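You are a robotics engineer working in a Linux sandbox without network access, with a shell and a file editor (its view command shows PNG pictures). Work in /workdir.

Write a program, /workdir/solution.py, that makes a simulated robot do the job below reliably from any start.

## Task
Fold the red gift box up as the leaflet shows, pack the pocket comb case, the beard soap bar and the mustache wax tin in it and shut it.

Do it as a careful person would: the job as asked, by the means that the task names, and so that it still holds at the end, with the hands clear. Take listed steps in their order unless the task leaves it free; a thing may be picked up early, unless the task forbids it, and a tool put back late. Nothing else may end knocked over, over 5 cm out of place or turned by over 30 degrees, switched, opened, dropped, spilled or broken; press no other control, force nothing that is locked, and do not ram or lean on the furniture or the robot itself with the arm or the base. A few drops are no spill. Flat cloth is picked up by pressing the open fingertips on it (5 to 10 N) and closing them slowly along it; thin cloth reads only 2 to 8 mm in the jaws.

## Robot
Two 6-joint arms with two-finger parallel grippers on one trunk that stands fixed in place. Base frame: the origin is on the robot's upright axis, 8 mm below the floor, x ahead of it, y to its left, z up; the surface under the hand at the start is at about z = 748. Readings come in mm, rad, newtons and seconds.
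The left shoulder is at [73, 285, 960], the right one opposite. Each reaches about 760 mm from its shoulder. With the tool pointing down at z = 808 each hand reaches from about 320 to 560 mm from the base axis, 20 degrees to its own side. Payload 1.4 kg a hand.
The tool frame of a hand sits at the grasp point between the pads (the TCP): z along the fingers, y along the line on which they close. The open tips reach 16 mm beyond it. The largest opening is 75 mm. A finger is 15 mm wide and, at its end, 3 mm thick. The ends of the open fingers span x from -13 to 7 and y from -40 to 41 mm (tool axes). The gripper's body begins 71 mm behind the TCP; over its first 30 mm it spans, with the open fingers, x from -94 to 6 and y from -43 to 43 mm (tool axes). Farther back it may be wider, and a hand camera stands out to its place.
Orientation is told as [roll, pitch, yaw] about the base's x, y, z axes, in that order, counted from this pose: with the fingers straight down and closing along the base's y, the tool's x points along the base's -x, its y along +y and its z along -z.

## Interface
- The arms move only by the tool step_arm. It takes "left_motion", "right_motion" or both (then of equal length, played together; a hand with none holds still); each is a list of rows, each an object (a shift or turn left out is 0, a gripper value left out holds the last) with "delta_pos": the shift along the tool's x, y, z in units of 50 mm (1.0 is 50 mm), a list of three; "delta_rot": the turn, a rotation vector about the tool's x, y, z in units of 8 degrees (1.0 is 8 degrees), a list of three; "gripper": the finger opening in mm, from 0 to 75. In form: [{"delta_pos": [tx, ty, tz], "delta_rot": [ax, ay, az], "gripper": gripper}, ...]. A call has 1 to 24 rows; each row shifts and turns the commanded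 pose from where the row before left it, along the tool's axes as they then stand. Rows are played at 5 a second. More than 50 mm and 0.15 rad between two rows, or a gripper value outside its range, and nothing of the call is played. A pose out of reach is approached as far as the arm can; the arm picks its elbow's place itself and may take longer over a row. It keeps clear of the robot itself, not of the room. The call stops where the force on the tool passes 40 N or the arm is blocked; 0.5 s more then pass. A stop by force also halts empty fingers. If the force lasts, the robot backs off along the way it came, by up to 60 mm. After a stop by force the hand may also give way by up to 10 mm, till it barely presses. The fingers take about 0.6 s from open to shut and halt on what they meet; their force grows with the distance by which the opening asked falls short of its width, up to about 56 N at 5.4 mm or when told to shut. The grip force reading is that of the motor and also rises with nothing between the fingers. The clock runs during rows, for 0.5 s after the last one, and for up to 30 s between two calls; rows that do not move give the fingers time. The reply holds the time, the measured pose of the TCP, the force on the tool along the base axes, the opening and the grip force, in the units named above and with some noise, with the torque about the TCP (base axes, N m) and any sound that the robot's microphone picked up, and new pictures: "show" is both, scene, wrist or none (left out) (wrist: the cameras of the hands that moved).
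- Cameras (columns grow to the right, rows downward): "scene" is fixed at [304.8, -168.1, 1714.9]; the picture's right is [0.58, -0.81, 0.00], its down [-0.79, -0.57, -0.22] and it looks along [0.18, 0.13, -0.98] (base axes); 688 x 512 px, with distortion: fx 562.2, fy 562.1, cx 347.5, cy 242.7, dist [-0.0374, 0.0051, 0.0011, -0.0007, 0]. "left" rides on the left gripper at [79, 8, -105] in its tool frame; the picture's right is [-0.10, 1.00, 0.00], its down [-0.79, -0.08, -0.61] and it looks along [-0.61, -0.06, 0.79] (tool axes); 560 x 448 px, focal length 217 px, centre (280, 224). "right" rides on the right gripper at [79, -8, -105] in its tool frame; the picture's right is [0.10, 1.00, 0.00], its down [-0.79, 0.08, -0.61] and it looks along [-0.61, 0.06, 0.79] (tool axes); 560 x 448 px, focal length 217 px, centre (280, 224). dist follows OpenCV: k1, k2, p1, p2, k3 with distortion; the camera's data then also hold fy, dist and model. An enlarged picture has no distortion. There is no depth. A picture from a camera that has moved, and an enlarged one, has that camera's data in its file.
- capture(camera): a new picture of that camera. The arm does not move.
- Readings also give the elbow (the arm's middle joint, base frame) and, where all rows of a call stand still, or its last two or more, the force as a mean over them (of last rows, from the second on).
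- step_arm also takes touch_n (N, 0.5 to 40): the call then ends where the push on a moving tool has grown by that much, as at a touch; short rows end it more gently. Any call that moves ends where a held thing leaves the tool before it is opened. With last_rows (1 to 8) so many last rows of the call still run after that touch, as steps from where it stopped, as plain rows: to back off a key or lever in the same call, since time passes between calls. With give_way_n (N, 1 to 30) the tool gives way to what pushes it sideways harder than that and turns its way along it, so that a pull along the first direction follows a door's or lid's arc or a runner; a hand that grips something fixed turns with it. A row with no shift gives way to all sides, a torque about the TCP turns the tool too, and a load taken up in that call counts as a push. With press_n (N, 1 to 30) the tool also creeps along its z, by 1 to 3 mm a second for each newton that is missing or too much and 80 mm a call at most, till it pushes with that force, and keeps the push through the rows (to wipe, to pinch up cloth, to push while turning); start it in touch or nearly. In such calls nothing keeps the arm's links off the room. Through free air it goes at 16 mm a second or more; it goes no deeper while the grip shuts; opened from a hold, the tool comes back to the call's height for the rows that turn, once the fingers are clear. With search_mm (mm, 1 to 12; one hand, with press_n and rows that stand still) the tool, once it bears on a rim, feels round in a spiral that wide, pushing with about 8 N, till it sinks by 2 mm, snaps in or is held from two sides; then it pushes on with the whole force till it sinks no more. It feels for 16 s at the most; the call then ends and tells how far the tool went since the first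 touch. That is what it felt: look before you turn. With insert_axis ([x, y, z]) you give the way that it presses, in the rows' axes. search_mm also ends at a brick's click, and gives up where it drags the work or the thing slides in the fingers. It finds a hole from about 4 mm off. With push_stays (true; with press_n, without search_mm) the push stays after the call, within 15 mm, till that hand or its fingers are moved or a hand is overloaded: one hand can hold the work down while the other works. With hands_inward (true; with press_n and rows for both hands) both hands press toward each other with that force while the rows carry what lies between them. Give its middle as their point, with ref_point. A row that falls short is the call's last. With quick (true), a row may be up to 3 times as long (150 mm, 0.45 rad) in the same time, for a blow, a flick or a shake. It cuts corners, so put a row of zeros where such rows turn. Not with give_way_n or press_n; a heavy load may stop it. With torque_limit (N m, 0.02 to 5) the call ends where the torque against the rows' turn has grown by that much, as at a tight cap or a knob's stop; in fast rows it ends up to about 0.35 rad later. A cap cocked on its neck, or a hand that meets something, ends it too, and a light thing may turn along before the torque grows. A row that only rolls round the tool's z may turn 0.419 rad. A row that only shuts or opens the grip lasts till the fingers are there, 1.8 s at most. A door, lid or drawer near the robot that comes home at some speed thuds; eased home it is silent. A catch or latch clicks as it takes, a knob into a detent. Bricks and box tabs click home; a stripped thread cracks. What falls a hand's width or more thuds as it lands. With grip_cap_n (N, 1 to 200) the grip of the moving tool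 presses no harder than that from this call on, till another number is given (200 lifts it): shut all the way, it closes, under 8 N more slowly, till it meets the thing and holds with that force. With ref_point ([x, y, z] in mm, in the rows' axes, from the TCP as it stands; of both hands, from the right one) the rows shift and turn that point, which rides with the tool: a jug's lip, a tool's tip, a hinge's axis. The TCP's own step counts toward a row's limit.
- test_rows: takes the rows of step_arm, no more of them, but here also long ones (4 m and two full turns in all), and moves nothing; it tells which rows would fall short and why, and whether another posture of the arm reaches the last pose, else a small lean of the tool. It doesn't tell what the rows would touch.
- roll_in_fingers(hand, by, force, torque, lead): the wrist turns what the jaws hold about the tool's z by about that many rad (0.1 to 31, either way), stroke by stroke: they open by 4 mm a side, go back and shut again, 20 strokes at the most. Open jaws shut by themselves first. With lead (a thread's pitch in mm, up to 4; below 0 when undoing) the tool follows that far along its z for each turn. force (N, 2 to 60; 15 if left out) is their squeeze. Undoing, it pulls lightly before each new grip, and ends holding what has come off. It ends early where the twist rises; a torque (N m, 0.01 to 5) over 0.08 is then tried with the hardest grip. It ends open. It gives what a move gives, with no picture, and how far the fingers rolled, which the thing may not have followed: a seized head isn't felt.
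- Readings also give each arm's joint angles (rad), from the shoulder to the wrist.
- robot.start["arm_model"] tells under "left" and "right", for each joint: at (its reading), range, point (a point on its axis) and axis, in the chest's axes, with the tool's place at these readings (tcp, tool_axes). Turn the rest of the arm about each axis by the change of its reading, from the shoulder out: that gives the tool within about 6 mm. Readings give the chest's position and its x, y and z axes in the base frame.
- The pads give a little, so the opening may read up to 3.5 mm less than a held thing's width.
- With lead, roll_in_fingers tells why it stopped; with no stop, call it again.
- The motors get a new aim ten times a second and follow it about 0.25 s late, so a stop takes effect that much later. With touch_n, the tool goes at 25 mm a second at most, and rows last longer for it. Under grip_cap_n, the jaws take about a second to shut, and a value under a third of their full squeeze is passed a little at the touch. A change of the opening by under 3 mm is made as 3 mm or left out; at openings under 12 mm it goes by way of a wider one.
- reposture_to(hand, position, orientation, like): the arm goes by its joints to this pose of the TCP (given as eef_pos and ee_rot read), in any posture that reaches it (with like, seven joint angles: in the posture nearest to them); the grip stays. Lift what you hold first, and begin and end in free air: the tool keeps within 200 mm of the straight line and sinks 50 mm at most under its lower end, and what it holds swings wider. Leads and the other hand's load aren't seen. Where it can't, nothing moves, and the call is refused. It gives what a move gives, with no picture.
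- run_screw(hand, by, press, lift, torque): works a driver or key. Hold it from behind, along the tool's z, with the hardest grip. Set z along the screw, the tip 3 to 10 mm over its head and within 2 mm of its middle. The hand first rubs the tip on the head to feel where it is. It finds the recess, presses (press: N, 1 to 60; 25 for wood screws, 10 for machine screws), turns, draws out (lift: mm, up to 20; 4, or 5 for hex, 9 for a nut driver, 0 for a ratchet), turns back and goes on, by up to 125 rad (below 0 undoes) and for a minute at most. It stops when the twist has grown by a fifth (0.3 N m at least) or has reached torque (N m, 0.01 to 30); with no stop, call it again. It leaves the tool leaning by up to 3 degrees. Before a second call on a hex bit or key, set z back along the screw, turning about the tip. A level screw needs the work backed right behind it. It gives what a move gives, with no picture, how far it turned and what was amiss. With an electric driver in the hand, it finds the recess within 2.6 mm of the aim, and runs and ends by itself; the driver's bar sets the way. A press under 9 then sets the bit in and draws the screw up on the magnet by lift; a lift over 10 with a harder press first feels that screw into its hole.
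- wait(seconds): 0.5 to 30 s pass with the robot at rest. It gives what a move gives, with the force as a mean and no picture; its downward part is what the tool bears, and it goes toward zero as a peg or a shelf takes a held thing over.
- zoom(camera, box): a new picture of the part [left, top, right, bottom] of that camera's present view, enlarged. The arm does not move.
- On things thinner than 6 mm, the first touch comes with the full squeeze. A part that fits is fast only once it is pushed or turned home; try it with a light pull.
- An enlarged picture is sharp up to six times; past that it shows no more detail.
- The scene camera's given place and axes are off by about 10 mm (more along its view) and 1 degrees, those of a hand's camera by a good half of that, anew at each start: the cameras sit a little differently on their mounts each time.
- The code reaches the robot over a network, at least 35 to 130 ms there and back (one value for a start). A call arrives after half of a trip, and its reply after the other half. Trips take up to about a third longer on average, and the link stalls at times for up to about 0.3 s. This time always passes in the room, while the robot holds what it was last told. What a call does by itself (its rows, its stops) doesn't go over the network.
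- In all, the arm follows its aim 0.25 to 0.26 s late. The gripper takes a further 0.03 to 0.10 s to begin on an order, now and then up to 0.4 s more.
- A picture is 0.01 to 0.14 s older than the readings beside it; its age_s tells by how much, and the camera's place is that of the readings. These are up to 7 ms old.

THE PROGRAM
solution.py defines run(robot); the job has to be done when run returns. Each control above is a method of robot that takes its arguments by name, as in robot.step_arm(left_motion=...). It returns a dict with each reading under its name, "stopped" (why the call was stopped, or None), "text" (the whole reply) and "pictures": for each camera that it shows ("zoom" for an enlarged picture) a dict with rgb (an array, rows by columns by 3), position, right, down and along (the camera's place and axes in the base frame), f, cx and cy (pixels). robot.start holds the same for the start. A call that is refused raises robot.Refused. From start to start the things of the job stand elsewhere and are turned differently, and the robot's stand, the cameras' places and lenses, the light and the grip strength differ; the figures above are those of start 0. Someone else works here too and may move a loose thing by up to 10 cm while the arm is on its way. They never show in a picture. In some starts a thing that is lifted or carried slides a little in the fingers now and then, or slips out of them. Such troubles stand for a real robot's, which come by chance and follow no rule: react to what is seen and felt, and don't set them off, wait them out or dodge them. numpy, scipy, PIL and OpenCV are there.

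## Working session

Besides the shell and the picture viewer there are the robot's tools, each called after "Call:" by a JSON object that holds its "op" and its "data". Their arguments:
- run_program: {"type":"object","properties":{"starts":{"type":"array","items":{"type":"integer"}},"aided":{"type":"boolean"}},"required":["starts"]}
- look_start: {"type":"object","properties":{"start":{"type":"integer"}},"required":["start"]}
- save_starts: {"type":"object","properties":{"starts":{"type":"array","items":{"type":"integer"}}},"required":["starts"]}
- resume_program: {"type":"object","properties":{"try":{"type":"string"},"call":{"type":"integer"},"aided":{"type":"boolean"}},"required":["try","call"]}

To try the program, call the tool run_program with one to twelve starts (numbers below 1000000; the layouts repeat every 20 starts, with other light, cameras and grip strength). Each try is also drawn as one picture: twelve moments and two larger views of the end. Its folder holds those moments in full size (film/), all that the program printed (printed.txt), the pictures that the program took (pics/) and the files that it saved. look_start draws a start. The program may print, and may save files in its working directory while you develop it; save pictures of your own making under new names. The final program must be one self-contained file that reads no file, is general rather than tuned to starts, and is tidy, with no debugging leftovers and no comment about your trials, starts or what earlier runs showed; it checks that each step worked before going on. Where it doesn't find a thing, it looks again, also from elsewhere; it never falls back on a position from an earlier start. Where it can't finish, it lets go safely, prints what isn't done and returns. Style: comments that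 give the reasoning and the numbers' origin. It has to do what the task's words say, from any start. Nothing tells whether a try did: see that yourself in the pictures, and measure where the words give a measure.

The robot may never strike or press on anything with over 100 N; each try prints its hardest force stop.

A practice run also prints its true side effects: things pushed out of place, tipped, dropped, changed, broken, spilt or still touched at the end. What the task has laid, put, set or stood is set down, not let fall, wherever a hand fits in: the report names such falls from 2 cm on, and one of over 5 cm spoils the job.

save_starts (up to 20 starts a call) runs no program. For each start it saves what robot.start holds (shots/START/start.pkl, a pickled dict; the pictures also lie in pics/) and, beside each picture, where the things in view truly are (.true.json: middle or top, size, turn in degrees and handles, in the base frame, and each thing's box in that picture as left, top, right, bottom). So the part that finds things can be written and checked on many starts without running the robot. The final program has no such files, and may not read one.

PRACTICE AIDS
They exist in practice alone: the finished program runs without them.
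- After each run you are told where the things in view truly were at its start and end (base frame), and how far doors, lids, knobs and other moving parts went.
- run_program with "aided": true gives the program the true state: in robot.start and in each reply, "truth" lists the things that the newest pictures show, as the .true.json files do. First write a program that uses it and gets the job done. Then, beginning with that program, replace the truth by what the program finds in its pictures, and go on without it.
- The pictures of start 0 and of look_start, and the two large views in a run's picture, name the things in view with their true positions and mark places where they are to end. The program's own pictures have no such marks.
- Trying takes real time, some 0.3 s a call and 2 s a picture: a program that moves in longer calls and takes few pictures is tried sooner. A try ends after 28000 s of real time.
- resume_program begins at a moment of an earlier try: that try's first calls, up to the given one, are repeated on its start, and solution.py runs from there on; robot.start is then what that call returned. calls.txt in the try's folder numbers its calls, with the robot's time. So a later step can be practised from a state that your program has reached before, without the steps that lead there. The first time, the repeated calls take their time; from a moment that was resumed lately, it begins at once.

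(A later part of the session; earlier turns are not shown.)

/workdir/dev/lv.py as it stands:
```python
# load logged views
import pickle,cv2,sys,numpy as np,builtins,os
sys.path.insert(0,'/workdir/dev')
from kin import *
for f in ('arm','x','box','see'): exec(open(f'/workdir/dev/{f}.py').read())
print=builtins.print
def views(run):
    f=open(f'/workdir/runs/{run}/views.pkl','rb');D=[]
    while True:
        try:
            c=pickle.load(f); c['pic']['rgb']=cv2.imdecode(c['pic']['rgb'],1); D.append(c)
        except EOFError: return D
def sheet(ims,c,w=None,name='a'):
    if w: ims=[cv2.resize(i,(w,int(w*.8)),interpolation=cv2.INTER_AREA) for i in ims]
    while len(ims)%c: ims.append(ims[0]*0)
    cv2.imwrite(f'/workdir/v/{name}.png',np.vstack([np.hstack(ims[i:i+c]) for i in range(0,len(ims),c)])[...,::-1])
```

```bash
cd /workdir/src; cat dev.py sim.py mg.py ed.py lv.py
```

```text
# ======================= development layer (never part of the final file) =======================
import pickle,builtins,sys,time,traceback
np.set_printoptions(suppress=True,precision=1,linewidth=200)
def print(*a):
    for f in ('o.txt','trace.txt'): builtins.print(*a,file=open(f,'a'))
def trace(*a): builtins.print(*a,file=open('trace.txt','a'))
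GEO=pickle.load(open('/workdir/dev/truthgeo.pkl','rb'))[0]
FULL={'comb case':'pocket comb case','soap bar':'beard soap bar','wax tin':'mustache wax tin'}
def short(k): return ''.join({'left':'L','right':'R','front':'f','back':'b','lid':'l','tuck':'tk','front_ear':'fe','back_ear':'be','outer':'o','top':'t','inner':'i','wing':'w'}[w] for w in k.split())
def tkey(n): return n.replace('lid wing','wing').replace('wall top','top').replace(' wall','').replace(' ear','_ear').replace(' flap','')
def tfolds(s):
    T={tkey(n[13:]):t for n,t in s.truth.items() if 'now' in t}; A={n:t['now'] for n,t in T.items()}
    def tilt(n):
        a=s.box[:3,:3].T@T[n]['axis']*(1 if 'left' in n else -1); return np.degrees(np.arctan2(a[2],a[1]))
    for n in T:
        if 'back_ear' in n: A.setdefault('back',tilt(n))
        if 'front_ear' in n: A.setdefault('front',-tilt(n))
    for n in T:
        if 'wing' in n: A.setdefault('lid',(tilt(n)+90)%360-90-A.get('back',91 if s.folds['back']>60 else s.folds['back']))
    return A
def tbox(s):
    X=[];Y=[];yaw=None
    for n,t in s.truth.items():
        if n=='red gift box': X.append([0,0]);Y.append(t['centre'][:2]); yaw=t['yaw']; s.__dict__.setdefault('tz',t['foot_top_z'][0])
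        if n[13:] in ('front wall','back wall','left outer wall','right outer wall'): X.append(GEO[n[13:]+':pivot']);Y.append(t['pivot'][:2])
    if yaw is None: return None
    X=np.array(X);Y=np.array(Y);a=X-X.mean(0);b=Y-Y.mean(0); c,n=cos_sin(yaw)
    R=rz(np.degrees(np.arctan2((a[:,0]*b[:,1]-a[:,1]*b[:,0]).sum()+3000*n,(a*b).sum()+3000*c)))
    return s.G@pose(R,np.r_[Y.mean(0)-R[:2,:2]@X.mean(0),s.tz])
def titem(s,n):
    t=s.truth.get(FULL[n]); return None if t is None else s.G@level(*t['centre'][:2],t['foot_top_z'][0],t['yaw'])
def rel(A,B): D=inv(A)@B; return np.r_[D[:2,3],yaw_of(D)]
class Dev(Job):
    G=np.eye(4); calls=0; truth={}; shown={}; nview=0; tag=''; CHEAT=()
    def call(s,control,**a):
        r=Job.call(s,control,**a); s.calls+=1; s.reply={k:v for k,v in r.items() if k!='pictures'}
        new={t['name']:t for t in r.get('truth',[])}; s.truth={**s.truth,**new} if control=='zoom' else new
        for l in r['text'].split('\n'):
            if l.startswith(('stopped','heard')) or 'out of reach' in l: (trace if 'held thing' in l and not s.carrying else print)('  !!',s.calls,where(),l[:170].replace('; the commanded pose is now the measured one',''))
        return r
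    def state(s,hands):
        B=tbox(s); A=tfolds(s); ch={k:v for k,v in A.items() if abs(v-s.shown.get(k,0))>(.4 if v<6 else 1.5)}; s.shown={**s.shown,**ch}
        trace(s.calls,where(),*['%s%s g%.0f F%s'%(h[0].upper(),s.own(h,s.arms[h].tip()).pose[:3,3],s.arms[h].width,np.int32(np.round((inv(s.box@MIRROR[h]))[:3,:3]@s.reply.get(h+'_wrist_force',(0,0,0))))) for h in hands],
            '' if B is None or np.abs(rel(s.box,B)).max()<1.5 else 'box%s'%rel(s.box,B),*["%s=%.*f"%(short(k),int(abs(v)<6),v) for k,v in sorted(ch.items())],
            *['%s%s t%s'%(n[:4],np.int32(np.round(apply(inv(s.arms[THINGS[n].hand].tip())@s.G,s.truth[FULL[n]]['centre']))),s.truth[FULL[n]].get('tilt')) for n in THINGS if s.carrying and FULL[n] in s.truth and norm(titem(s,n)[:3,3]-s.arms[THINGS[n].hand].tip()[:3,3])<40])
    SLOW=()
    def go(s,hand,*a,**k):
        if where() in s.SLOW:
            for x in a: Job.go(s,hand,x,**k); s.hand_view(OTHER[hand],s.arms[hand].tip()[:3,3],90); s.hand_view(hand,s.arms[hand].tip()[:3,3],70); s.state([hand])
            raise Failure('slow')
        Job.go(s,hand,*a,**k); s.state([hand]+[OTHER[hand]]*bool(k.get('other')))
    def wait(s,t): Job.wait(s,t); s.state([])
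    def log(s,cam,v):
        pic=s.lastpic; pickle.dump(dict(call=s.calls,cam=cam,by=where(),pic={**pic,'rgb':cv2.imencode('.jpg',pic['rgb'],[1,96,cv2.IMWRITE_JPEG_SAMPLING_FACTOR,cv2.IMWRITE_JPEG_SAMPLING_FACTOR_444])[1]},T=v.T,box=s.box,G=s.G,truth=s.truth,tips={h:a.tip() for h,a in s.arms.items()},widths={h:a.width for h,a in s.arms.items()}),open('views.pkl','ab')); return v
    def scene_view(s,*a): return s.log('scene',Job.scene_view(s,*a))
    def hand_view(s,h,*a): return s.log(h,Job.hand_view(s,h,*a))
    def calibrate(s):
        Job.calibrate(s); B=tbox(s)
        if B is not None: s.G=s.box@inv(B)
        print('cal',s.calls,'box',s.box[:3,3],'%.0f'%yaw_of(s.box),'gauge',None if B is None else (s.box-B)[:3,3],'leaflet',None if s.leaflet is None else rel(np.eye(4),s.leaflet))
    def inspect(s,creases):
        B0,F0=s.box,dict(s.folds); o=''; s.truth={}
        try: Job.inspect(s,creases)
        finally:
            B=tbox(s); A=tfolds(s)
            if B is not None: o='err%s'%rel(B,s.box) if np.abs(rel(B,s.box)).max()>2 else ''
            pickle.dump(dict(call=s.calls,creases=creases,box0=B0,folds0=F0,box=s.box,folds=dict(s.folds),tbox=B,tfolds=A,tag=s.tag,locked=set(s.locked)),open('insp.pkl','ab'))
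            print(s.calls,s.tag,*['mv%s'%np.int32(rel(B0,s.box))]*int(np.abs(rel(B0,s.box)).max()>3),*[o]*bool(o),*['sh%.2f'%s.share]*int(s.share<.72),*['%s=%.0f%s'%(short(k),v,'(%.0f)'%A[k] if abs(A.get(k,v)-v)>4 else '') for k,v in sorted(s.folds.items()) if k in creases or (abs(v-F0[k])>6 or abs(A.get(k,v)-v)>8) and k[-3:] not in('top','ner')])
    def find(s,n):
        T=Job.find(s,n); A=titem(s,n); trace('find',n,rel(np.eye(4),T))
        if A is not None and norm((T-A)[:2,3])>5: print('  find err',n,(T-A)[:2,3])
        if s.folds['back']>60 and abs(rel(s.box,T)[0])<100: print('  in',n[:4],np.int32(rel(s.box,T)))
        return T
    def held_view(s,n): s.hand_view(THINGS[n].hand,s.arms[THINGS[n].hand].tip()[:3,3],90)
    def save(s,name):
        d={k:v for k,v in s.__dict__.items() if k not in('robot','views','lastpic')}; d['arms']={h:{**a.__dict__,'goal':tuple(a.goal),'chain':a.chain.__dict__} for h,a in s.arms.items()}; d['way_out']={}
        pickle.dump(d,open(name+'.pkl','wb')); print('--',name,s.calls)
def where():
    f=sys._getframe(1)
    while f and (f.f_code.co_name in ('call','play','go','wait','state','swing','settle','log','scene_view','hand_view','<listcomp>','<lambda>','enter','leave')): f=f.f_back
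    return '%s:%d'%(f.f_code.co_name,f.f_lineno-f.f_code.co_firstlineno) if f else '?'
_mf=Measurement.fit
def _m(s,*a): r=_mf(s,*a); Dev.share=r[2]; return r
Measurement.fit=_m
_vi=View.__init__
def _v(s,p,T): Dev.lastpic=p; _vi(s,p,T)
View.__init__=_v
def _tagged(n):
    f=getattr(Job,n)
    def g(s,*a,**k): s.tag=n+''.join(' '+x[0] for x in a if isinstance(x,str)); return f(s,*a,**k)
    setattr(Dev,n,g)
for _n in 'drag put_aside pack pop_ear raise_wall flatten_ear stand_back stand_front fold_back_ear fold_front_ear pop_side raise_side roll_side fold_wing fold_tuck lower_lid tuck_in press_lid'.split(): _tagged(_n)
def load(robot,f):
    s=Dev.__new__(Dev); s.__dict__=pickle.load(open(f,'rb')); s.robot=robot; s.__dict__.pop('share',0)
    for h,d in list(s.arms.items()):
        a=Arm.__new__(Arm); a.__dict__=d; c=Chain.__new__(Chain); c.__dict__=d['chain']; a.chain=c; a.goal=Waypoint(*a.goal); s.arms[h]=a
    return s
RESUME=UNTIL=None
def run(robot):
    steps=Job.STEPS; t0=time.time()
    if RESUME: s=load(robot,'/workdir/runs/%s/%s.pkl'%RESUME); steps=steps[steps.index(RESUME[1])+1:]
    else: s=Dev(robot)
    try:
        for step in steps:
            getattr(s,step)(); s.save(step)
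            if step==UNTIL: break
        else: print('DONE')
    except (Trouble,Failure) as e: print('FAILED',s.calls,repr(e),[f'{f.name}:{f.lineno}' for f in traceback.extract_tb(e.__traceback__)][1:])
    except Exception: print('CRASH',traceback.format_exc())
    with suppress(Failure): s.back_off(); s.get_clear()
    print('real %.0f s'%(time.time()-t0))
# whole job in an ideal world, for every layout: reach, logic and clearances.  python3 sim.py "range(20)" [seed] [last step]
import dry; from dry import *
import json,pickle,traceback
cv2.setNumThreads(1); np.set_printoptions(suppress=True,precision=0)
FULL={'comb case':'pocket comb case','soap bar':'beard soap bar','wax tin':'mustache wax tin'}
class S(Job):
    def play(s,paths,**o):
        n=max(map(len,paths.values())); w=s.tag+'/'+dry.where().split('<')[0]
        def rec(k,v,lim):
            if v<lim and v<s.m.get((k,s.tag),(999,))[0]: s.m[k,s.tag]=(round(v),w)
        for k in range(n):
            for h,p in paths.items():
                a=s.arms[h]
                if p: a.goal=p[min(k,len(p)-1)]; a.q=a.goal.q; a.width=max(a.goal.jaws,s.grab)
            if k%4==2 or k==n-1:
                pp={h:D.parts(s,h) for h in HANDS}
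                if apart(s.arms['left'].tip(),s.arms['right'].tip())[0]<300: rec('gap',viz.mind(pp['left'],pp['right'])[0],8)
                for h in paths:
                    P=np.vstack(pp[h][:-2]); rec('body',np.hypot(np.maximum(P[:,0]-130,0),np.maximum(P[:,2]-830,0))[np.abs(P[:,1])<330].min(initial=99)-42,4)
                    rec('low',min(Q[:,2].min() for Q in pp[h][2:4]+pp[h][6:])-s.box[2,3],10); rec('leaf',leaflet_room(s.leaflet,P[P[:,2]<s.box[2,3]+265]) if (P[:,2]<s.box[2,3]+265).any() else 99,6); rec('wall',600-np.abs(np.vstack(pp[h])[:,1]).max(),0)
                    for nm,T in s.true.items():
                        if nm!=s.arg and not (s.folding and abs(T[1,3])<100): rec(nm[:4],norm(np.maximum(np.abs(apply(inv(T),P))-np.array(THINGS[nm].size)*(.5,.5,1),0),axis=1).min(),6)
    def settle(s,h): pass
    def wait(s,t): pass
    def held_view(s,n): pass
    def hand_view(s,*a): return s
    def find(s,n): s.tag='find'; s.park(); return s.true[n]
    def pick(s,n): r=Job.pick(s,n); s.grip=r[1]; return r
    def let_go(s,n,t,sp): s.true[n]=s.world(THINGS[n].hand,t).pose@inv(s.grip); Job.let_go(s,n,t,sp); s.grab=0
    def fetch(s,n,p):
        h=THINGS[n].hand; Job.fetch(s,n,p); s.true[n]=level(*s.arms[h].tip()[:2,3],p[2,3],yaw_of(p)); s.log.append('fetch')
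    def inspect(s,ex):
        s.folds.update(ex); s.box=s.box@level(*s.rng.normal(0,2.5,2),0,s.rng.normal(0,1)) if s.folding or s.tag=='drag' else s.box
        if leaflet_room(s.leaflet,apply(s.box,s.edges()))<-3: s.log.append('CARD-LEAF')
def tagged(n):
    f=getattr(Job,n)
    def g(s,a,*b):
        s.tag=n; s.arg=a if isinstance(a,str) else ''
        if n in('drag','put_aside'): s.log.append(n[0].upper()+s.arg[:1])
        try: return f(s,a,*b)
        except Trouble as t:
            if 'drawn' not in str(t): s.log.append('[%s %s]'%(' '.join('%s:%s'%(f.name,f.line[:28]) for f in traceback.extract_tb(t.__traceback__)[1:2]),str(t)[4:]))
            raise
    setattr(S,n,g)
for n in 'drag put_aside pack pop_ear raise_wall flatten_ear stand_back stand_front fold_back_ear fold_front_ear pop_side raise_side roll_side fold_wing fold_tuck lower_lid tuck_in press_lid'.split(): tagged(n)
_r=S.roll_side
def roll(s,h): _r(s,h); s.clicks+=2
S.roll_side=roll; dry.print=lambda *a:None
LEAF={0:(704,-79,-99),2:(640,-86,-91),3:(582,74,-88),7:(662,85,-96),11:(581,-163,-98),1:(640,-25,-88),4:(625,105,-86),5:(590,0,-92),6:(625,40,-88),8:(670,-165,-98),9:(665,45,-95),10:(670,155,-101),12:(645,-120,-87),13:(595,-50,-104),14:(595,-70,-100),15:(640,80,-80),16:(715,-40,-90),17:(690,-80,-87),18:(670,-40,-86),19:(680,-150,-88)}
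def one(i,seed,last):
    T={t['name']:t for f in glob.glob(f'/workdir/shots/{i}/pics/*.true.json') for t in json.load(open(f))['things']}; P=lambda t:level(*t['centre'][:2],t['foot_top_z'][0],t['yaw'])
    class R: start=pickle.load(open(f'/workdir/shots/{i}/start.pkl','rb'))
    s=S(R); s.rng=np.random.default_rng(i+100*seed); s.box=P(T['red gift box']); s.true={n:P(T[FULL[n]]) for n in THINGS}; s.m={}; s.log=[]; s.grab=0; s.arg=s.tag=''
    if seed:
        n=list(THINGS)[s.rng.integers(3)]; s.true[n]=shift(*s.rng.uniform(-60,60,2),0)@s.true[n]
    for a in s.arms.values(): a.offsets=np.radians(s.rng.normal(0,1,6)*[.5,.5,.5,2.2,2.2,2.2])
    s.leaflet=level(*LEAF[i][:2],s.box[2,3],LEAF[i][2]); e={16:280,0:258,8:250,9:240,18:235,19:245}.get(i,170); s.table=np.array([(e,-520),(700,-520),(700,520),(e,520)])
    try:
        for step in Job.STEPS[1:]:
            getattr(s,step)(); s.log.append('.')
            if step==last: break
    except (Trouble,Failure) as t: s.log.append('FAIL %s %s'%(t,[f.name for f in traceback.extract_tb(t.__traceback__)[1:4]]))
    L=[x for k,x in enumerate(s.log) if len(x)<8 or x[:25] not in [y[:25] for y in s.log[:k]]]
    return f'{i} {s.lead[0]} '+''.join(L)+' '+' '.join('%s%d@%s'%(k[0],*v) for k,v in s.m.items())
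if __name__=='__main__':
    import multiprocessing as mp
    a=sys.argv+['0','']
    with mp.Pool(2) as p: print(*p.starmap(one,[(i,int(a[2]),a[3]) for i in eval(a[1])],1),sep='\n')
# margins of the COMMANDED poses to the trunk and the joint limits, for real calibrations.  python3 mg.py "[375,395]" action...
import dry; from dry import *
import pickle
cv2.setNumThreads(1)
def load(f):
    s=M.__new__(M); s.__dict__=pickle.load(open(f,'rb'))
    for h,d in list(s.arms.items()):
        a=Arm.__new__(Arm); a.__dict__=d; c=Chain.__new__(Chain); c.__dict__=d['chain']; a.chain=c; a.goal=Waypoint(*a.goal); s.arms[h]=a
    return s
class M(Job):
    def play(s,paths,**o):
        w=dry.where().split('<'); w=[x for x in w if x.split(':')[0] not in('swing','enter','leave','<listcomp>')][0]
        for h,p in paths.items():
            a=s.arms[h]
            for k,pt in enumerate(p):
                a.row(pt,True); a.q=pt.q; a.width=pt.jaws
                if k%3==2 or k==len(p)-1:
                    q=a.chain.inverse(a.command,a.q,a.chain.limits+[-1,1]); pp=viz.hand(a.command@TIP,a.width,h)+viz.links(h,q)
                    d=[np.hypot(np.maximum(P[:,0]-130,0),np.maximum(P[:,2]-830,0)).min()-42 for P in pp[:-2]]
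                    m=np.degrees(np.minimum(q-a.chain.limits[:,0],a.chain.limits[:,1]-q))
                    s.m=[min(s.m[0],(round(min(d)),w,'p%d'%np.argmin(d))),min(s.m[1],(round(m.min()),w,'j%d'%(m.argmin()+1)))]
    def settle(s,h): pass
    def wait(s,t): pass
UP=dict(back=86,front=88); EARS=dict(UP,back_ear=93,front_ear=93); SIDE=dict(EARS,outer=90,top=90,inner=90)
ACT=dict(pop_ear_b=({},'back'),raise_wall_b=(dict(back_ear=33),'back'),flatten_ear_b=(dict(back=35,back_ear=36),'back'),pop_ear_f=({},'front'),raise_wall_f=(dict(front_ear=33),'front'),flatten_ear_f=(dict(front=40,front_ear=36),'front'),
 stand_back=(dict(back=33),),stand_front=(dict(front=40),),fold_back_ear=(UP,),fold_front_ear=(UP,),pop_side=(EARS,),raise_side=(EARS,),roll_side=(EARS,),roll_side_2=(SIDE,),fold_wing=(SIDE,),fold_tuck=(SIDE,),lower_lid=(SIDE,),tuck_in=(dict(SIDE,lid=48,tuck=77),),press_lid=(SIDE,))
def one(f,x,n):
    s=load(f); s.box=level(x,0,s.box[2,3],-90); s.m=[(999,),(999,)]; s.folding=True; s.way_out={}
    for a in s.arms.values(): a.learn=lambda b:None
    s.withdraw(); s.m=[(999,),(999,)]
    for h in HANDS: s.folds.update({crease(h,k):v for k,v in ACT[n][0].items()})
    for h in HANDS if n.startswith(('fold_b','fold_f','fold_w')) or 'side' in n else ['right']:
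        try: getattr(s,n[:-2] if n[-2]=='_' else n)(h,*ACT[n][1:]); s.withdraw()
        except Trouble as t: s.m[1]=(-99,'unreach'); break
    return s.m
if __name__=='__main__':
    import multiprocessing as mp
    F=sorted(glob.glob('/workdir/runs/%s/calibrate.pkl'%os.environ.get('R','111_start*')))
    with mp.Pool(2) as p:
      for n in sys.argv[2:] or ACT:
        for x in eval(sys.argv[1]):
            r=p.starmap(one,[(f,x,n) for f in F]); print(n,x,'body',*min(a for a,b in r),sorted(a[0] for a,b in r)[1:6:2],'joint',*min(b for a,b in r),sorted(b[0] for a,b in r)[1:6:2],flush=True)
def sub(f,a,b):
    s=open(f).read(); assert a in s,(f,a); open(f,'w').write(s.replace(a,b))
def cut(f,a,b,new):
    s=open(f).read(); i=s.index(a); j=s.index(b,i) if b else len(s); open(f,'w').write(s[:i]+new+s[j:])
# offline access to logged views
import pickle,cv2,sys,glob,os,numpy as np
exec(''.join(open(f).read() for f in sorted(glob.glob('/workdir/src/p[0-9]*.py'))))
np.set_printoptions(suppress=True,precision=1,linewidth=200)
def stream(p):
    if not os.path.exists(p): return []
    f=open(p,'rb');D=[]
    while True:
        try: D.append(pickle.load(f))
        except EOFError: return D
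def views(run): return stream(f'/workdir/runs/{run}/views.pkl')
def rgb(c): return cv2.imdecode(c['pic']['rgb'],1)
def view(c): return View({**c['pic'],'rgb':rgb(c)},c['T'])
def insp(run):
    V=views(run); I=stream(f'/workdir/runs/{run}/insp.pkl')
    for i in I: i['views']=[v for v in V if v['call']<=i['call'] and v['by'].startswith(('inspect','survey'))][-3:]; i['run']=run
    return I
def sheet(ims,c,w=None,name='a'):
    if w: ims=[cv2.resize(np.uint8(i),(w,int(w*.78)),interpolation=cv2.INTER_AREA) for i in ims]
    while len(ims)%c: ims.append(ims[0]*0)
    cv2.imwrite(f'/workdir/v/{name}.png',np.vstack([np.hstack(ims[i:i+c]) for i in range(0,len(ims),c)])[...,::-1])
```

```bash
cd /workdir/src; cat p4a_see.py p4b_measure.py p4c_things.py
```

```text
# ---------------------------------------------------------------------------- seeing

def camera_pose(picture):
    axes = np.column_stack([picture['right'], picture['down'], picture['along']])
    return pose(nearest_rotation(axes), picture['position'])


class View:
    """A picture without distortion, and the best known pose T of its camera."""

    def __init__(self, picture, T):
        self.T, self.focal = T, picture['f']
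        self.centre = np.array([picture['cx'], picture['cy']]) - .5
        self.rgb = cv2.GaussianBlur(np.float32(picture['rgb']), (0, 0), .7)

    def project(self, points, T=None):
        T = self.T if T is None else T
        local = (points - T[:3, 3]) @ T[:3, :3]
        return self.centre + self.focal * local[..., :2] / np.maximum(local[..., 2:], 1)

    def on_plane(self, pixels, z, T=None):
        T = self.T if T is None else T
        rays = np.c_[(pixels - self.centre) / self.focal, np.ones(len(pixels))] @ T[:3, :3].T
        return T[:3, 3] + rays * ((z - T[2, 3]) / np.minimum(rays[:, 2], -.02))[:, None]

    def colour(self, pixels):
        pixels = np.float32(np.clip(pixels, -9, 9999))
        return cv2.remap(self.rgb, pixels[..., 0], pixels[..., 1], cv2.INTER_LINEAR)

    def plan(self, xs, ys, z):
        """The level z as seen from straight above: a row for each y, a column for each x."""
        return self.colour(self.project(np.stack(np.meshgrid(xs, ys, [z]), -1)[:, :, 0]))


def is_red(rgb):
    return (rgb[..., 0] > 1.7 * rgb[..., 1]) & (rgb[..., 0] > 35)


def rim_points(outline, spacing):
    """Points along the longer sides of an anticlockwise outline, and their outward normals."""
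    points, normals = [], []
    for a, b in zip(outline[:-1], outline[1:]):
        length, along = norm(b - a), unit(b - a)
        if length >= 8:
            for distance in np.linspace(2, length - 2, max(2, int(length / spacing))):
                points.append((*(a + distance * along), 0))
                normals.append((along[1], -along[0], 0))
    return np.array(points), np.array(normals)


RIM, RIM_NORMAL = rim_points(OUTLINE, 4)
PLAIN = (np.abs(RIM[:, 0]) < 206) | (np.abs(np.abs(RIM[:, 1]) - 29.5) > 12)    # not on the four tabs
RIM, RIM_NORMAL = RIM[PLAIN], RIM_NORMAL[PLAIN]


def spot_blank(view, z):
    """Rough pose of the flat blank: its outline is tried at every place and turn before the robot."""
    xs, ys = np.arange(-120, 881, 5.), np.arange(-600, 601, 5.)
    plan = view.plan(xs, ys, z)
    red = is_red(plan)
    if not red.any():
        return None
    # Red speaks for the blank and bright table against it; dark things may just hide it.
    votes = np.float32(red) - (~red & (plan[..., 1] > .8 * np.median(plan[red, 0])))
    best, found = 1000, None        # the whole blank has about 3900 cells
    for yaw in range(-180, 180, 5):
        shape = np.zeros((121, 121), 'f')
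        cv2.fillPoly(shape, [np.int32(np.round(OUTLINE @ rz(yaw)[:2, :2].T / 5 + 60))], 1)
        match = cv2.matchTemplate(votes, 2 * shape - cv2.dilate(shape, np.ones((7, 7))), cv2.TM_CCORR)
        _, score, _, (i, j) = cv2.minMaxLoc(match)
        if score > best:
            best, found = score, level(xs[i + 60], ys[j + 60], z, yaw)
    return found


def red_to_table(view, pixels, normals, reach):
    """Where red card gives way to bright table along each normal, and whether it does."""
    steps = np.arange(-reach - 3, reach + 3.01, .5)
    rgb = view.colour(pixels[:, None] + normals[:, None] * steps[None, :, None])
    inside, outside, green = rgb[:, :-10], rgb[:, 10:], rgb[..., 1]
    fits = is_red(inside) & (outside[..., 0] < 1.45 * outside[..., 1]) & (outside[..., 1] > .7 * inside[..., 0])
    score = (green[:, 6:-4] - green[:, 4:-6]) * fits / (1 + (steps[5:-5] / reach) ** 2)
    best = score.argmax(1)
    rise = np.maximum(np.diff(np.take_along_axis(green, best[:, None] + np.arange(11), 1)), 0) ** 2
    fine = (rise * (np.arange(10) * .5 + .25)).sum(1) / (rise.sum(1) + 1e-6)
    # Blur lets the brighter side eat 0.38 pixels into the darker one.
    return pixels + normals * (steps[best] + fine + .38)[:, None], score.max(1) > 4


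def locate_camera(view, blank, reaches=(25, 20, 14, 8, 4, 3)):
    """Correct view.T so that the flat blank's rim is where the picture shows it.
    Gives the covariance of the result, or None if the rim does not fit."""
    for reach in reaches:
        rim = RIM.copy()
        faces_camera = ((apply(inv(blank), view.T[:3, 3]) - RIM) * RIM_NORMAL).sum(1) > 0
        rim[:, 2] = np.where(faces_camera, 0, 1.6)      # the card's lower or upper edge shows
        pixels = view.project(apply(blank, rim))
        along = unit(view.project(apply(blank, rim + RIM_NORMAL @ rz(90).T)) - pixels)
        out = view.project(apply(blank, rim + RIM_NORMAL)) - pixels
        out = unit(out - along * (out * along).sum(1)[:, None])
        seen, good = red_to_table(view, pixels, out, reach)
        if good.sum() < 50:
            return None
        points, seen, out = apply(blank, rim[good]), seen[good], out[good]

        def misfit(step):
            return np.r_[((view.project(points, nudge(view.T, step)) - seen) * out).sum(1), step * .01 * reach]

        fit = least_squares(misfit, np.zeros(6), loss='cauchy', f_scale=reach / 6)
        view.T = nudge(view.T, fit.x)
    return inv(fit.jac.T @ fit.jac) / 4 if (np.abs(fit.fun[:-6]) < .7).mean() > .8 else None


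def red_rim(view):
    """Pixels where the largest red patch meets the table, and their outward normals."""
    red = cv2.morphologyEx(np.uint8(is_red(view.rgb)), cv2.MORPH_CLOSE, np.ones((3, 3)))
    contours = cv2.findContours(red, cv2.RETR_EXTERNAL, cv2.CHAIN_APPROX_NONE)[0]
    if not contours:
        return np.zeros((0, 2)), np.zeros((0, 2))
    contour = np.float64(max(contours, key=cv2.contourArea)[:, 0])
    some = slice(0, None, max(3, len(contour) // 260))
    normals = unit(np.roll(contour, -4, 0) - np.roll(contour, 4, 0))[some, ::-1] * (-1, 1)
    pixels, good = red_to_table(view, contour[some], normals, 2)
    return pixels[good], normals[good]


class Calibration:
    """Finds one arm's errors from pictures of the flat blank taken by its hand camera:
    six joint offsets, the camera's place and turn on the hand, the shoulder's shift and tilt."""

    SPREAD = np.array([1, 1, 1, 4, 4, 4, 6, 6, 6, 1, 1, 1, 25, 25, 15, 1.5, 1.5])   # likely sizes

    def __init__(self, arm, blank):
        self.arm, self.blank = arm, blank
        self.errors, self.joints, self.views, self.rims = np.zeros(17), [], [], []

    def add(self, picture):
        self.arm.nominal_mount = inv(self.arm.reading @ TIP) @ camera_pose(picture)
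        self.joints.append(self.arm.q + self.arm.flex(self.arm.q))
        self.views.append(View(picture, None))
        self.rims.append(red_rim(self.views[-1]))

    def unpack(self, errors):
        shoulder = self.arm.chain.points[0]
        base = nudge(shift(*shoulder), np.r_[errors[12:], 0]) @ shift(*-shoulder)
        return np.radians(errors[:6]), base, nudge(self.arm.nominal_mount, errors[6:12])

    def cameras(self, errors):
        offsets, base, mount = self.unpack(errors)
        return [base @ self.arm.chain.forward(q + offsets) @ TIP @ mount for q in self.joints]

    def rough(self, scales):
        """Pair each seen rim point with the nearest like point of the outline, ever more strictly."""
        to_blank = inv(self.blank)
        for scale in scales:
            weight = 10 + 2 * scale
            tree, pairs = cKDTree(np.c_[RIM, RIM_NORMAL * weight]), []
            for T, view, (pixels, normals) in zip(self.cameras(self.errors), self.views, self.rims):
                T = to_blank @ T
                points = view.on_plane(pixels, 1, T)
                out = unit(np.cross(view.on_plane(pixels + normals[:, ::-1] * (1, -1), 1, T) - points, (0, 0, 1)))
                distance, index = tree.query(np.c_[points, out * weight])
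                pixel_size = np.abs(((view.on_plane(pixels + normals, 1, T) - points) * out).sum(1))
                near = distance < 10 + 4 * scale
                pairs.append((view, pixels[near], index[near], scale * (.5 + .5 * pixel_size[near])))

            def misfit(errors):
                return np.concatenate([((view.on_plane(pixels, 1, to_blank @ T) - RIM[i]) * RIM_NORMAL[i]).sum(1) / size
                                       for T, (view, pixels, i, size) in zip(self.cameras(errors), pairs)])

            miss = misfit(self.errors)
            J = np.column_stack([(misfit(self.errors + step) - miss) / 1e-3 for step in 1e-3 * np.eye(17)])
            trust = .3 / (1 + miss ** 2)
            self.errors = self.errors - np.linalg.solve(J.T * trust @ J + np.diag(self.SPREAD ** -2),
                                                        J.T @ (trust * miss) + self.errors / self.SPREAD ** 2)
        self.arm.offsets, self.arm.base, self.arm.mount = self.unpack(self.errors)

    def fine(self):
        """Locate the camera in each picture and fit the errors to those poses.  True if they agree."""
        weights = []
        for T, view in zip(self.cameras(self.errors), self.views):
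            view.T = T
            cov = locate_camera(view, self.blank, (6, 4, 3))
            unmodelled = np.diag([.4, .4, .4, .1, .1, .1]) ** 2
            weights.append(np.zeros((6, 6)) if cov is None else inv(np.linalg.cholesky(cov + unmodelled)))

        def misfit(errors):
            gaps = [inv(view.T) @ T for T, view in zip(self.cameras(errors), self.views)]
            rows = [w @ np.r_[gap[:3, 3], np.degrees(logr(gap[:3, :3]))] for w, gap in zip(weights, gaps)]
            return np.r_[np.ravel(rows), errors / self.SPREAD]

        fit = least_squares(misfit, self.errors, loss='soft_l1', f_scale=2)
        self.errors = fit.x
        self.arm.offsets, self.arm.base, self.arm.mount = self.unpack(self.errors)
        return sum(w.any() and norm(miss) < 6 for w, miss in zip(weights, fit.fun[:-17].reshape(-1, 6))) >= 7


def find_leaflet(view, blank):
    """Pose of the foot of the leaflet's stand (x along it, y away from the robot), or None.
    The leaflet's lowest row is two drawings in the card's own red, 200 mm apart."""
    xs, ys = np.arange(440, 900, 3.), np.arange(-560, 560, 3.)
    plan = view.plan(xs, ys, blank[2, 3] + 38)
    card = np.median(view.colour(view.project(apply(blank, .7 * RIM))[None])[0], 0)
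    red = np.uint8((plan[..., 0] > plan[..., 1] * (card[0] / card[1]) ** .6) & (plan[..., 0] > 35))
    hidden = view.on_plane(view.project(apply(blank, RIM + 4 * RIM_NORMAL)), blank[2, 3] + 38)
    cv2.fillPoly(red, [np.int32((hidden[:, :2] - (xs[0], ys[0])) / 3)], 0)
    _, _, stats, centres = cv2.connectedComponentsWithStats(cv2.morphologyEx(red, cv2.MORPH_CLOSE, np.ones((3, 3))))
    spots = (xs[0], ys[0]) + 3 * centres
    rays = np.insert(spots, 2, blank[2, 3] + 38, 1) - view.T[:3, 3]
    areas = 9 * stats[:, 4] * rays[:, 2] / (rays @ (-.87, 0, .5))       # on the leaning board
    spots = spots[(2200 < areas) & (areas < 11000)]
    pairs = [(a, b) for a in spots for b in spots if a[1] - b[1] > 160 and norm(a - b) < 225]
    if not pairs:
        return None
    a, b = min(pairs, key=lambda pair: pair[0][0] + pair[1][0])
    return level(*(a + b) / 2, blank[2, 3], np.degrees(np.arctan2(*(b - a)[::-1]))) @ shift(0, -24, 0)


def leaflet_room(leaflet, points):
    """How far the points keep from the leaflet, a board 420 mm wide that leans back by 30 degrees."""
    if leaflet is None:
        return np.inf
    along, ahead, up = apply(inv(leaflet), points).T
    return np.maximum(.55 * up - ahead, np.abs(along) - 212).min()


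def find_table(view, blank):
    """The outline of as much of the table top as the view shows."""
    xs, ys = np.arange(100, 700, 5.), np.arange(-620, 620, 5.)
    around = apply(blank, RIM + 8 * RIM_NORMAL)
    ratio = view.plan(xs, ys, blank[2, 3]) / np.median(view.colour(view.project(around)[None])[0], 0)
    table = np.uint8((ratio.min(2) > .72) & (ratio.max(2) < 1.15 * ratio.min(2)))
    table = cv2.morphologyEx(table, cv2.MORPH_OPEN, np.ones((5, 5)))
    cv2.fillPoly(table, [np.int32((apply(blank, RIM)[:, :2] - (xs[0], ys[0])) / 5)], 1)
    largest = max(cv2.findContours(table, cv2.RETR_EXTERNAL, cv2.CHAIN_APPROX_SIMPLE)[0], key=cv2.contourArea)
    return (xs[0], ys[0]) + 5 * cv2.convexHull(largest)[:, 0]


# ---------------------------------------------------------------------------- measuring the folds

def chart_blank():
    """A map of the blank's panels (1 mm cells, u and v + 300), and points along the edges of each:
    their place, outward normal and panel, and the panel beyond if the edge is a crease."""
    chart, edges = np.full((600, 600), -1, np.int32), []
    for kind, part in enumerate(PANELS.values()):
        cv2.fillPoly(chart, [np.int32(np.add(part.outline, 300))], kind)
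    for index, (side, name) in enumerate(SHEETS):
        outline = PANELS[name].outline
        for point, normal in zip(*rim_points(np.array(outline + outline[:1]), 7)):
            beyond = apply(MIRROR[side], point + 2 * normal)
            joined = [i for i, (its_side, other) in enumerate(SHEETS)
                      if (name == PANELS[other].parent or other == PANELS[name].parent)
                      and within(PANELS[other].outline, apply(MIRROR[its_side], beyond)) > 0]
            edges.append((point, normal, index, joined[0] if joined else -1))
    return chart, *map(np.array, zip(*edges))


CHART, EDGE, EDGE_NORMAL, EDGE_SHEET, EDGE_BEYOND = chart_blank()
KINDS = np.array([list(PANELS).index(name) for _, name in SHEETS])


class Measurement:
    """Fits the model of the box to several views, the scene camera's first.  A state is the box's shift
    and turn, the fold angles, and a shift in pixels for each further view, whose pose is less sure."""

    def __init__(self, views, box):
        self.views, self.box = views, box
        # Table, shadow and the card's own tan cut edges are all much less red than its faces.
        self.redness = [np.maximum(view.rgb[..., 0] - 1.4 * view.rgb[..., 1], 0) for view in views]
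        self.votes = []
        for view in views:
            red, green, _ = np.moveaxis(view.rgb[::2, ::2], -1, 0)
            self.votes.append(np.interp(red / (green + 2), (1.5, 2.3), (-1, .6)) * np.interp(red, (35, 70), (0, 1)))

    def frame(self, state):
        return self.box @ level(*state[:2], 0, state[2])

    def poses(self, state):
        return self.frame(state) @ sheet_poses(dict(zip(CREASES, state[3:])))

    def project(self, number, state, points):
        return self.views[number].project(points) + (state[len(state) - 2 * number:][:2] if number else 0)

    @staticmethod
    def place(poses, sheets, points):
        return np.einsum('nij,nj->ni', poses[sheets, :3, :3], points) + poses[sheets, :3, 3]

    def contours(self, number, state, poses):
        """The points at which the red of a face should end in that view: their panel, place on it,
        pixel and outward normal."""
        to_sheets = inv(poses)[:, :3]
        eye = to_sheets @ self.views[number].T[:, 3]
        inside = eye[:, 2] > 1      # which face of each panel is turned to the camera
        ends = (EDGE_BEYOND < 0) | (inside[EDGE_BEYOND] & ~inside[EDGE_SHEET])
        sheets, normals = EDGE_SHEET[ends], EDGE_NORMAL[ends]
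        local = EDGE[ends] + np.outer(inside[sheets], (0, 0, 2))
        points = self.place(poses, sheets, local)
        # Follow each point's line of sight to the plane of every panel.
        start = to_sheets[:, :, :3] @ points.T + to_sheets[:, :, 3:]
        ray = (eye[:, :, None] - start) / norm(points - self.views[number].T[:3, 3], axis=1)
        way = (1 - start[:, 2]) / (ray[:, 2] + 1e-9)
        u, v = np.int32(np.clip(start[:, :2] + way[:, None] * ray[:, :2], -300, 299) + 300).swapaxes(0, 1)
        hidden = (way > 1.5) & (CHART[v, u] == KINDS[:, None]) & (np.arange(len(SHEETS))[:, None] != sheets)
        pixels, along, out = (self.project(number, state, self.place(poses, sheets, local + offset))
                              for offset in (0, normals @ rz(90).T, normals))
        along, out = along - pixels, out - pixels
        shown = (~hidden.any(0) & (norm(along, axis=1) > .3)
                 & (pixels > 8).all(1) & (pixels < np.subtract(self.redness[number].shape[::-1], 8)).all(1))
        across = unit(along[:, ::-1] * (1, -1))
        across *= np.sign((across * out).sum(1))[:, None]
        return sheets[shown], local[shown], pixels[shown], across[shown]

    def falls(self, number, pixels, normals, reach, spacing):
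        """How sharply the red falls off near each pixel (0 to 1), and how far along its normal."""
        steps, span = np.arange(-reach - 2, reach + 2.01, spacing), int(2 / spacing)
        spots = np.float32(pixels[:, None] + normals[:, None] * steps[None, :, None])
        red = cv2.remap(self.redness[number], spots[..., 0], spots[..., 1], cv2.INTER_LINEAR)
        before, after = red[:, :-2 * span], red[:, 2 * span:]
        fall = (before - after) / (before + 20) / (1 + (steps[span:-span] / reach) ** 2)
        around = fall.argmax(1)[:, None] + np.arange(2 * span + 1)
        slope = np.minimum(np.diff(np.take_along_axis(red, around, 1)), 0) ** 2 + 1e-9
        return fall.max(1), (slope * (steps[around[:, 1:]] - spacing / 2)).sum(1) / slope.sum(1)

    def score(self, state):
        """Red under the model's outline and edges along its contours speak for a state."""
        poses, total = self.poses(state), 0
        corners, ends = np.vstack(list(map(apply, poses, CORNERS))), np.cumsum(list(map(len, CORNERS)))
        for number, votes in enumerate(self.votes):
            mask = np.zeros(votes.shape, np.uint8)
            for outline in np.split(np.int32(np.clip(self.project(number, state, corners), -2000, 2000) * 4), ends[:-1]):
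                cv2.fillPoly(mask, [outline], 1, shift=3)
            total += votes[mask > 0].sum() / 30
            _, _, pixels, normals = self.contours(number, state, poses)
            if len(pixels):
                total += (np.minimum(2.5 * self.falls(number, pixels, normals, 4, 1)[0], 1) - .3).sum()
        return total

    def climb(self, state, axes, steps):
        """Walk uphill along those axes of the state, in ever shorter steps."""
        best = self.score(state)
        for step in steps:
            for axis in axes:
                for sign in 1, -1:
                    while (score := self.score(trial := state + sign * step * axis)) > best:
                        best, state = score, trial
        return state

    def state(self, folds):
        return np.r_[0, 0, 0, [folds[key] for key in CREASES], np.zeros(2 * len(self.views) - 2)]

    def search(self, folds):
        """Find a box that has been moved far, by trying it at every place and turn round about."""
        state, shifts = self.state(folds), range(-120, 121, 15)
        trials = (np.r_[u, v, turn, state[3:]] for u in shifts for v in shifts for turn in range(-36, 37, 12))
        self.box = self.frame(max(trials, key=self.score))

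    def refine(self, state, axes, reach):
        """Least squares between the contours and the edges near them.  Also gives the share of them that fit."""
        poses, matches, count = self.poses(state), [], 0
        for number in range(len(self.views)):
            sheets, local, pixels, normals = self.contours(number, state, poses)
            count += len(pixels)
            if len(pixels):
                fall, offset = self.falls(number, pixels, normals, reach, .5)
                seen, good = pixels + normals * offset[:, None], fall > .2
                matches.append((number, sheets[good], local[good], seen[good], normals[good] / (2 if number else 1)))

        def misfit(trial):
            poses = self.poses(trial)
            return np.concatenate([((self.project(number, trial, self.place(poses, sheets, local)) - seen) * normals).sum(1)
                                   for number, sheets, local, seen, normals in matches] + [(trial - state) / 6])

        trial = state
        J = np.column_stack([misfit(state + step) - misfit(state - step) for step in axes / 2])
        for _ in range(4):
            miss = misfit(trial)
            trust = 1 / (1 + (4 * miss / reach) ** 2)
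            trust[-len(state):] = 1
            trial = trial - np.linalg.solve(J.T * trust @ J, J.T @ (trust * miss)) @ axes
        return trial, (np.abs(miss[:-len(state)]) < 1.2).sum() / max(count, 1)

    def fit(self, folds, expected, locked):
        """The box's pose, its fold angles and the share of its contours that fit.  The search sets out both
        from the last known angles and from the expected ones, and tries each of those creases all round.
        The locked creases, many of them hidden by then, are left as they are."""
        starts = [self.state(folds)] + [self.state({**folds, **expected})] * bool(expected)
        axes = np.eye(len(starts[0]))
        bend = dict(zip(CREASES, axes[3:]))
        free = np.delete(axes, [3 + CREASES.index(key) for key in locked], 0)
        moves = [axes[0], axes[1], axes[2] / 2]
        moves += [bend[key] / lever for key, lever in (('back', 3), ('lid', 2), ('front', 1)) if key not in locked]
        likely = moves + [bend[key] for key in expected]
        state = max((self.climb(start, likely, (12, 6, 6, 3)) for start in starts), key=self.score)
        for axis in map(bend.get, expected):
            state = max([state] + [state + axis * (angle - state @ axis) for angle in range(-15, 116, 5)], key=self.score)
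        state = self.climb(state, moves + list(free[3:]), (3,))
        for reach in 6, 4, 3:
            state, share = self.refine(state, free, reach)
        return self.frame(state), dict(zip(CREASES, state[3:])), share


# ---------------------------------------------------------------------------- finding the things

def white_of(view):
    """The colour of the bare table in a view, which differs from camera to camera."""
    rgb = view.rgb[::4, ::4].reshape(-1, 3)
    grey = rgb[(rgb.max(1) < 1.5 * rgb.min(1)) & (rgb[:, 1] > 75)]
    return np.median(grey, 0) if len(grey) > 100 else np.array([160., 150, 135])


def has_colour(colour, rgb):
    """Where a picture, divided by the table's colour, is tan, green or black."""
    red, green, blue = np.moveaxis(rgb + .03, -1, 0)
    if colour == 'tan':
        return (green > 1.22 * blue) & (red > 1.08 * green) & (red < 1.7 * green) & (green > .25)
    if colour == 'green':
        return (green > 1.2 * red) & (green > 1.12 * blue)
    return (green < .5) & (red < .5) & (red < 1.55 * green) & (green < 1.25 * red) & (green > .04)


def spot_thing(view, name, z):
    """The few most likely poses of a thing on the level z: patches of its colour, shape and size."""
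    thing, xs, ys = THINGS[name], np.arange(60, 810, 3.), np.arange(-690, 690, 3.)
    coloured = np.uint8(has_colour(thing.colour, view.plan(xs, ys, z + .7 * thing.size[2]) / white_of(view)))
    coloured = np.float32(cv2.morphologyEx(coloured, cv2.MORPH_CLOSE, np.ones((3, 3))))
    matches = []
    for yaw in range(0, 1 if thing.round else 180, 10):
        shape = np.zeros((49, 49), 'f')
        cv2.fillPoly(shape, [np.int32(np.round((thing_outline(name) @ rz(yaw).T)[:, :2] / 3 + 24))], 1)
        margin = cv2.dilate(shape, np.ones((9, 9))) - cv2.dilate(shape, np.ones((3, 3)))
        matches.append(cv2.matchTemplate(coloured, shape / shape.sum() - margin / margin.sum(), cv2.TM_CCORR))
    match, guesses = np.max(matches, 0), []
    while match.max() > .45 and len(guesses) < 3:
        i, j = cv2.minMaxLoc(match)[3]
        guesses.append(level(xs[i + 24], ys[j + 24], z, 10 * np.argmax([m[j, i] for m in matches])))
        cv2.circle(match, (i, j), 15, 0, -1)
    return guesses


def fit_thing(view, name, guess):
    """The pose near a guess in which the thing's top has its colour and its silhouette covers most of that
    colour, or None if it is not there.  Its sides may be too dark to tell."""
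    thing, foot = THINGS[name], thing_outline(name)
    top = foot + (0, 0, thing.size[2])
    whole, rgb = np.vstack([foot, top]), view.rgb / white_of(view)
    brush = np.ones((int(7 * view.focal / apart(view.T, guess)[0]) | 1,) * 2)       # 7 mm, to paint out the print
    coloured = cv2.morphologyEx(np.uint8(has_colour(thing.colour, rgb)), cv2.MORPH_CLOSE, brush) > 0
    # Its golden print tells the tin from a deep shadow or a part of the robot.
    gold = has_colour('tan', rgb) & coloured & (thing.colour == 'black')

    def cover(T, points):
        hull = cv2.convexHull(np.int32(np.clip(view.project(apply(T, points)), -2000, 2000) * 8))
        return cv2.fillConvexPoly(np.zeros(gold.shape, np.uint8), hull, 1, shift=3) > 0

    def score(T):
        face = cover(T, top)
        return coloured[cover(T, whole)].sum() - 2 * (~coloured[face]).sum() + 4 * gold[face].sum()

    place = guess
    for step in 4, 2, 1, .4:
        moves = [level(*(sign * step * axis)) for axis in np.eye(4)[[0, 1] if thing.round else [0, 1, 3]] for sign in (1, -1)]
        while score(trial := max((place @ move for move in moves), key=score)) > score(place):
            place = trial
    face, inside = cover(place, top), cover(place, whole)
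    around = (cv2.dilate(np.uint8(inside), brush, iterations=3) > 0) & ~inside
    if not face.any() or not around.any() or coloured[face].mean() < .75 or coloured[around].mean() > .45:
        return None
    return place if thing.colour != 'black' or gold[face].mean() > .015 else None
```

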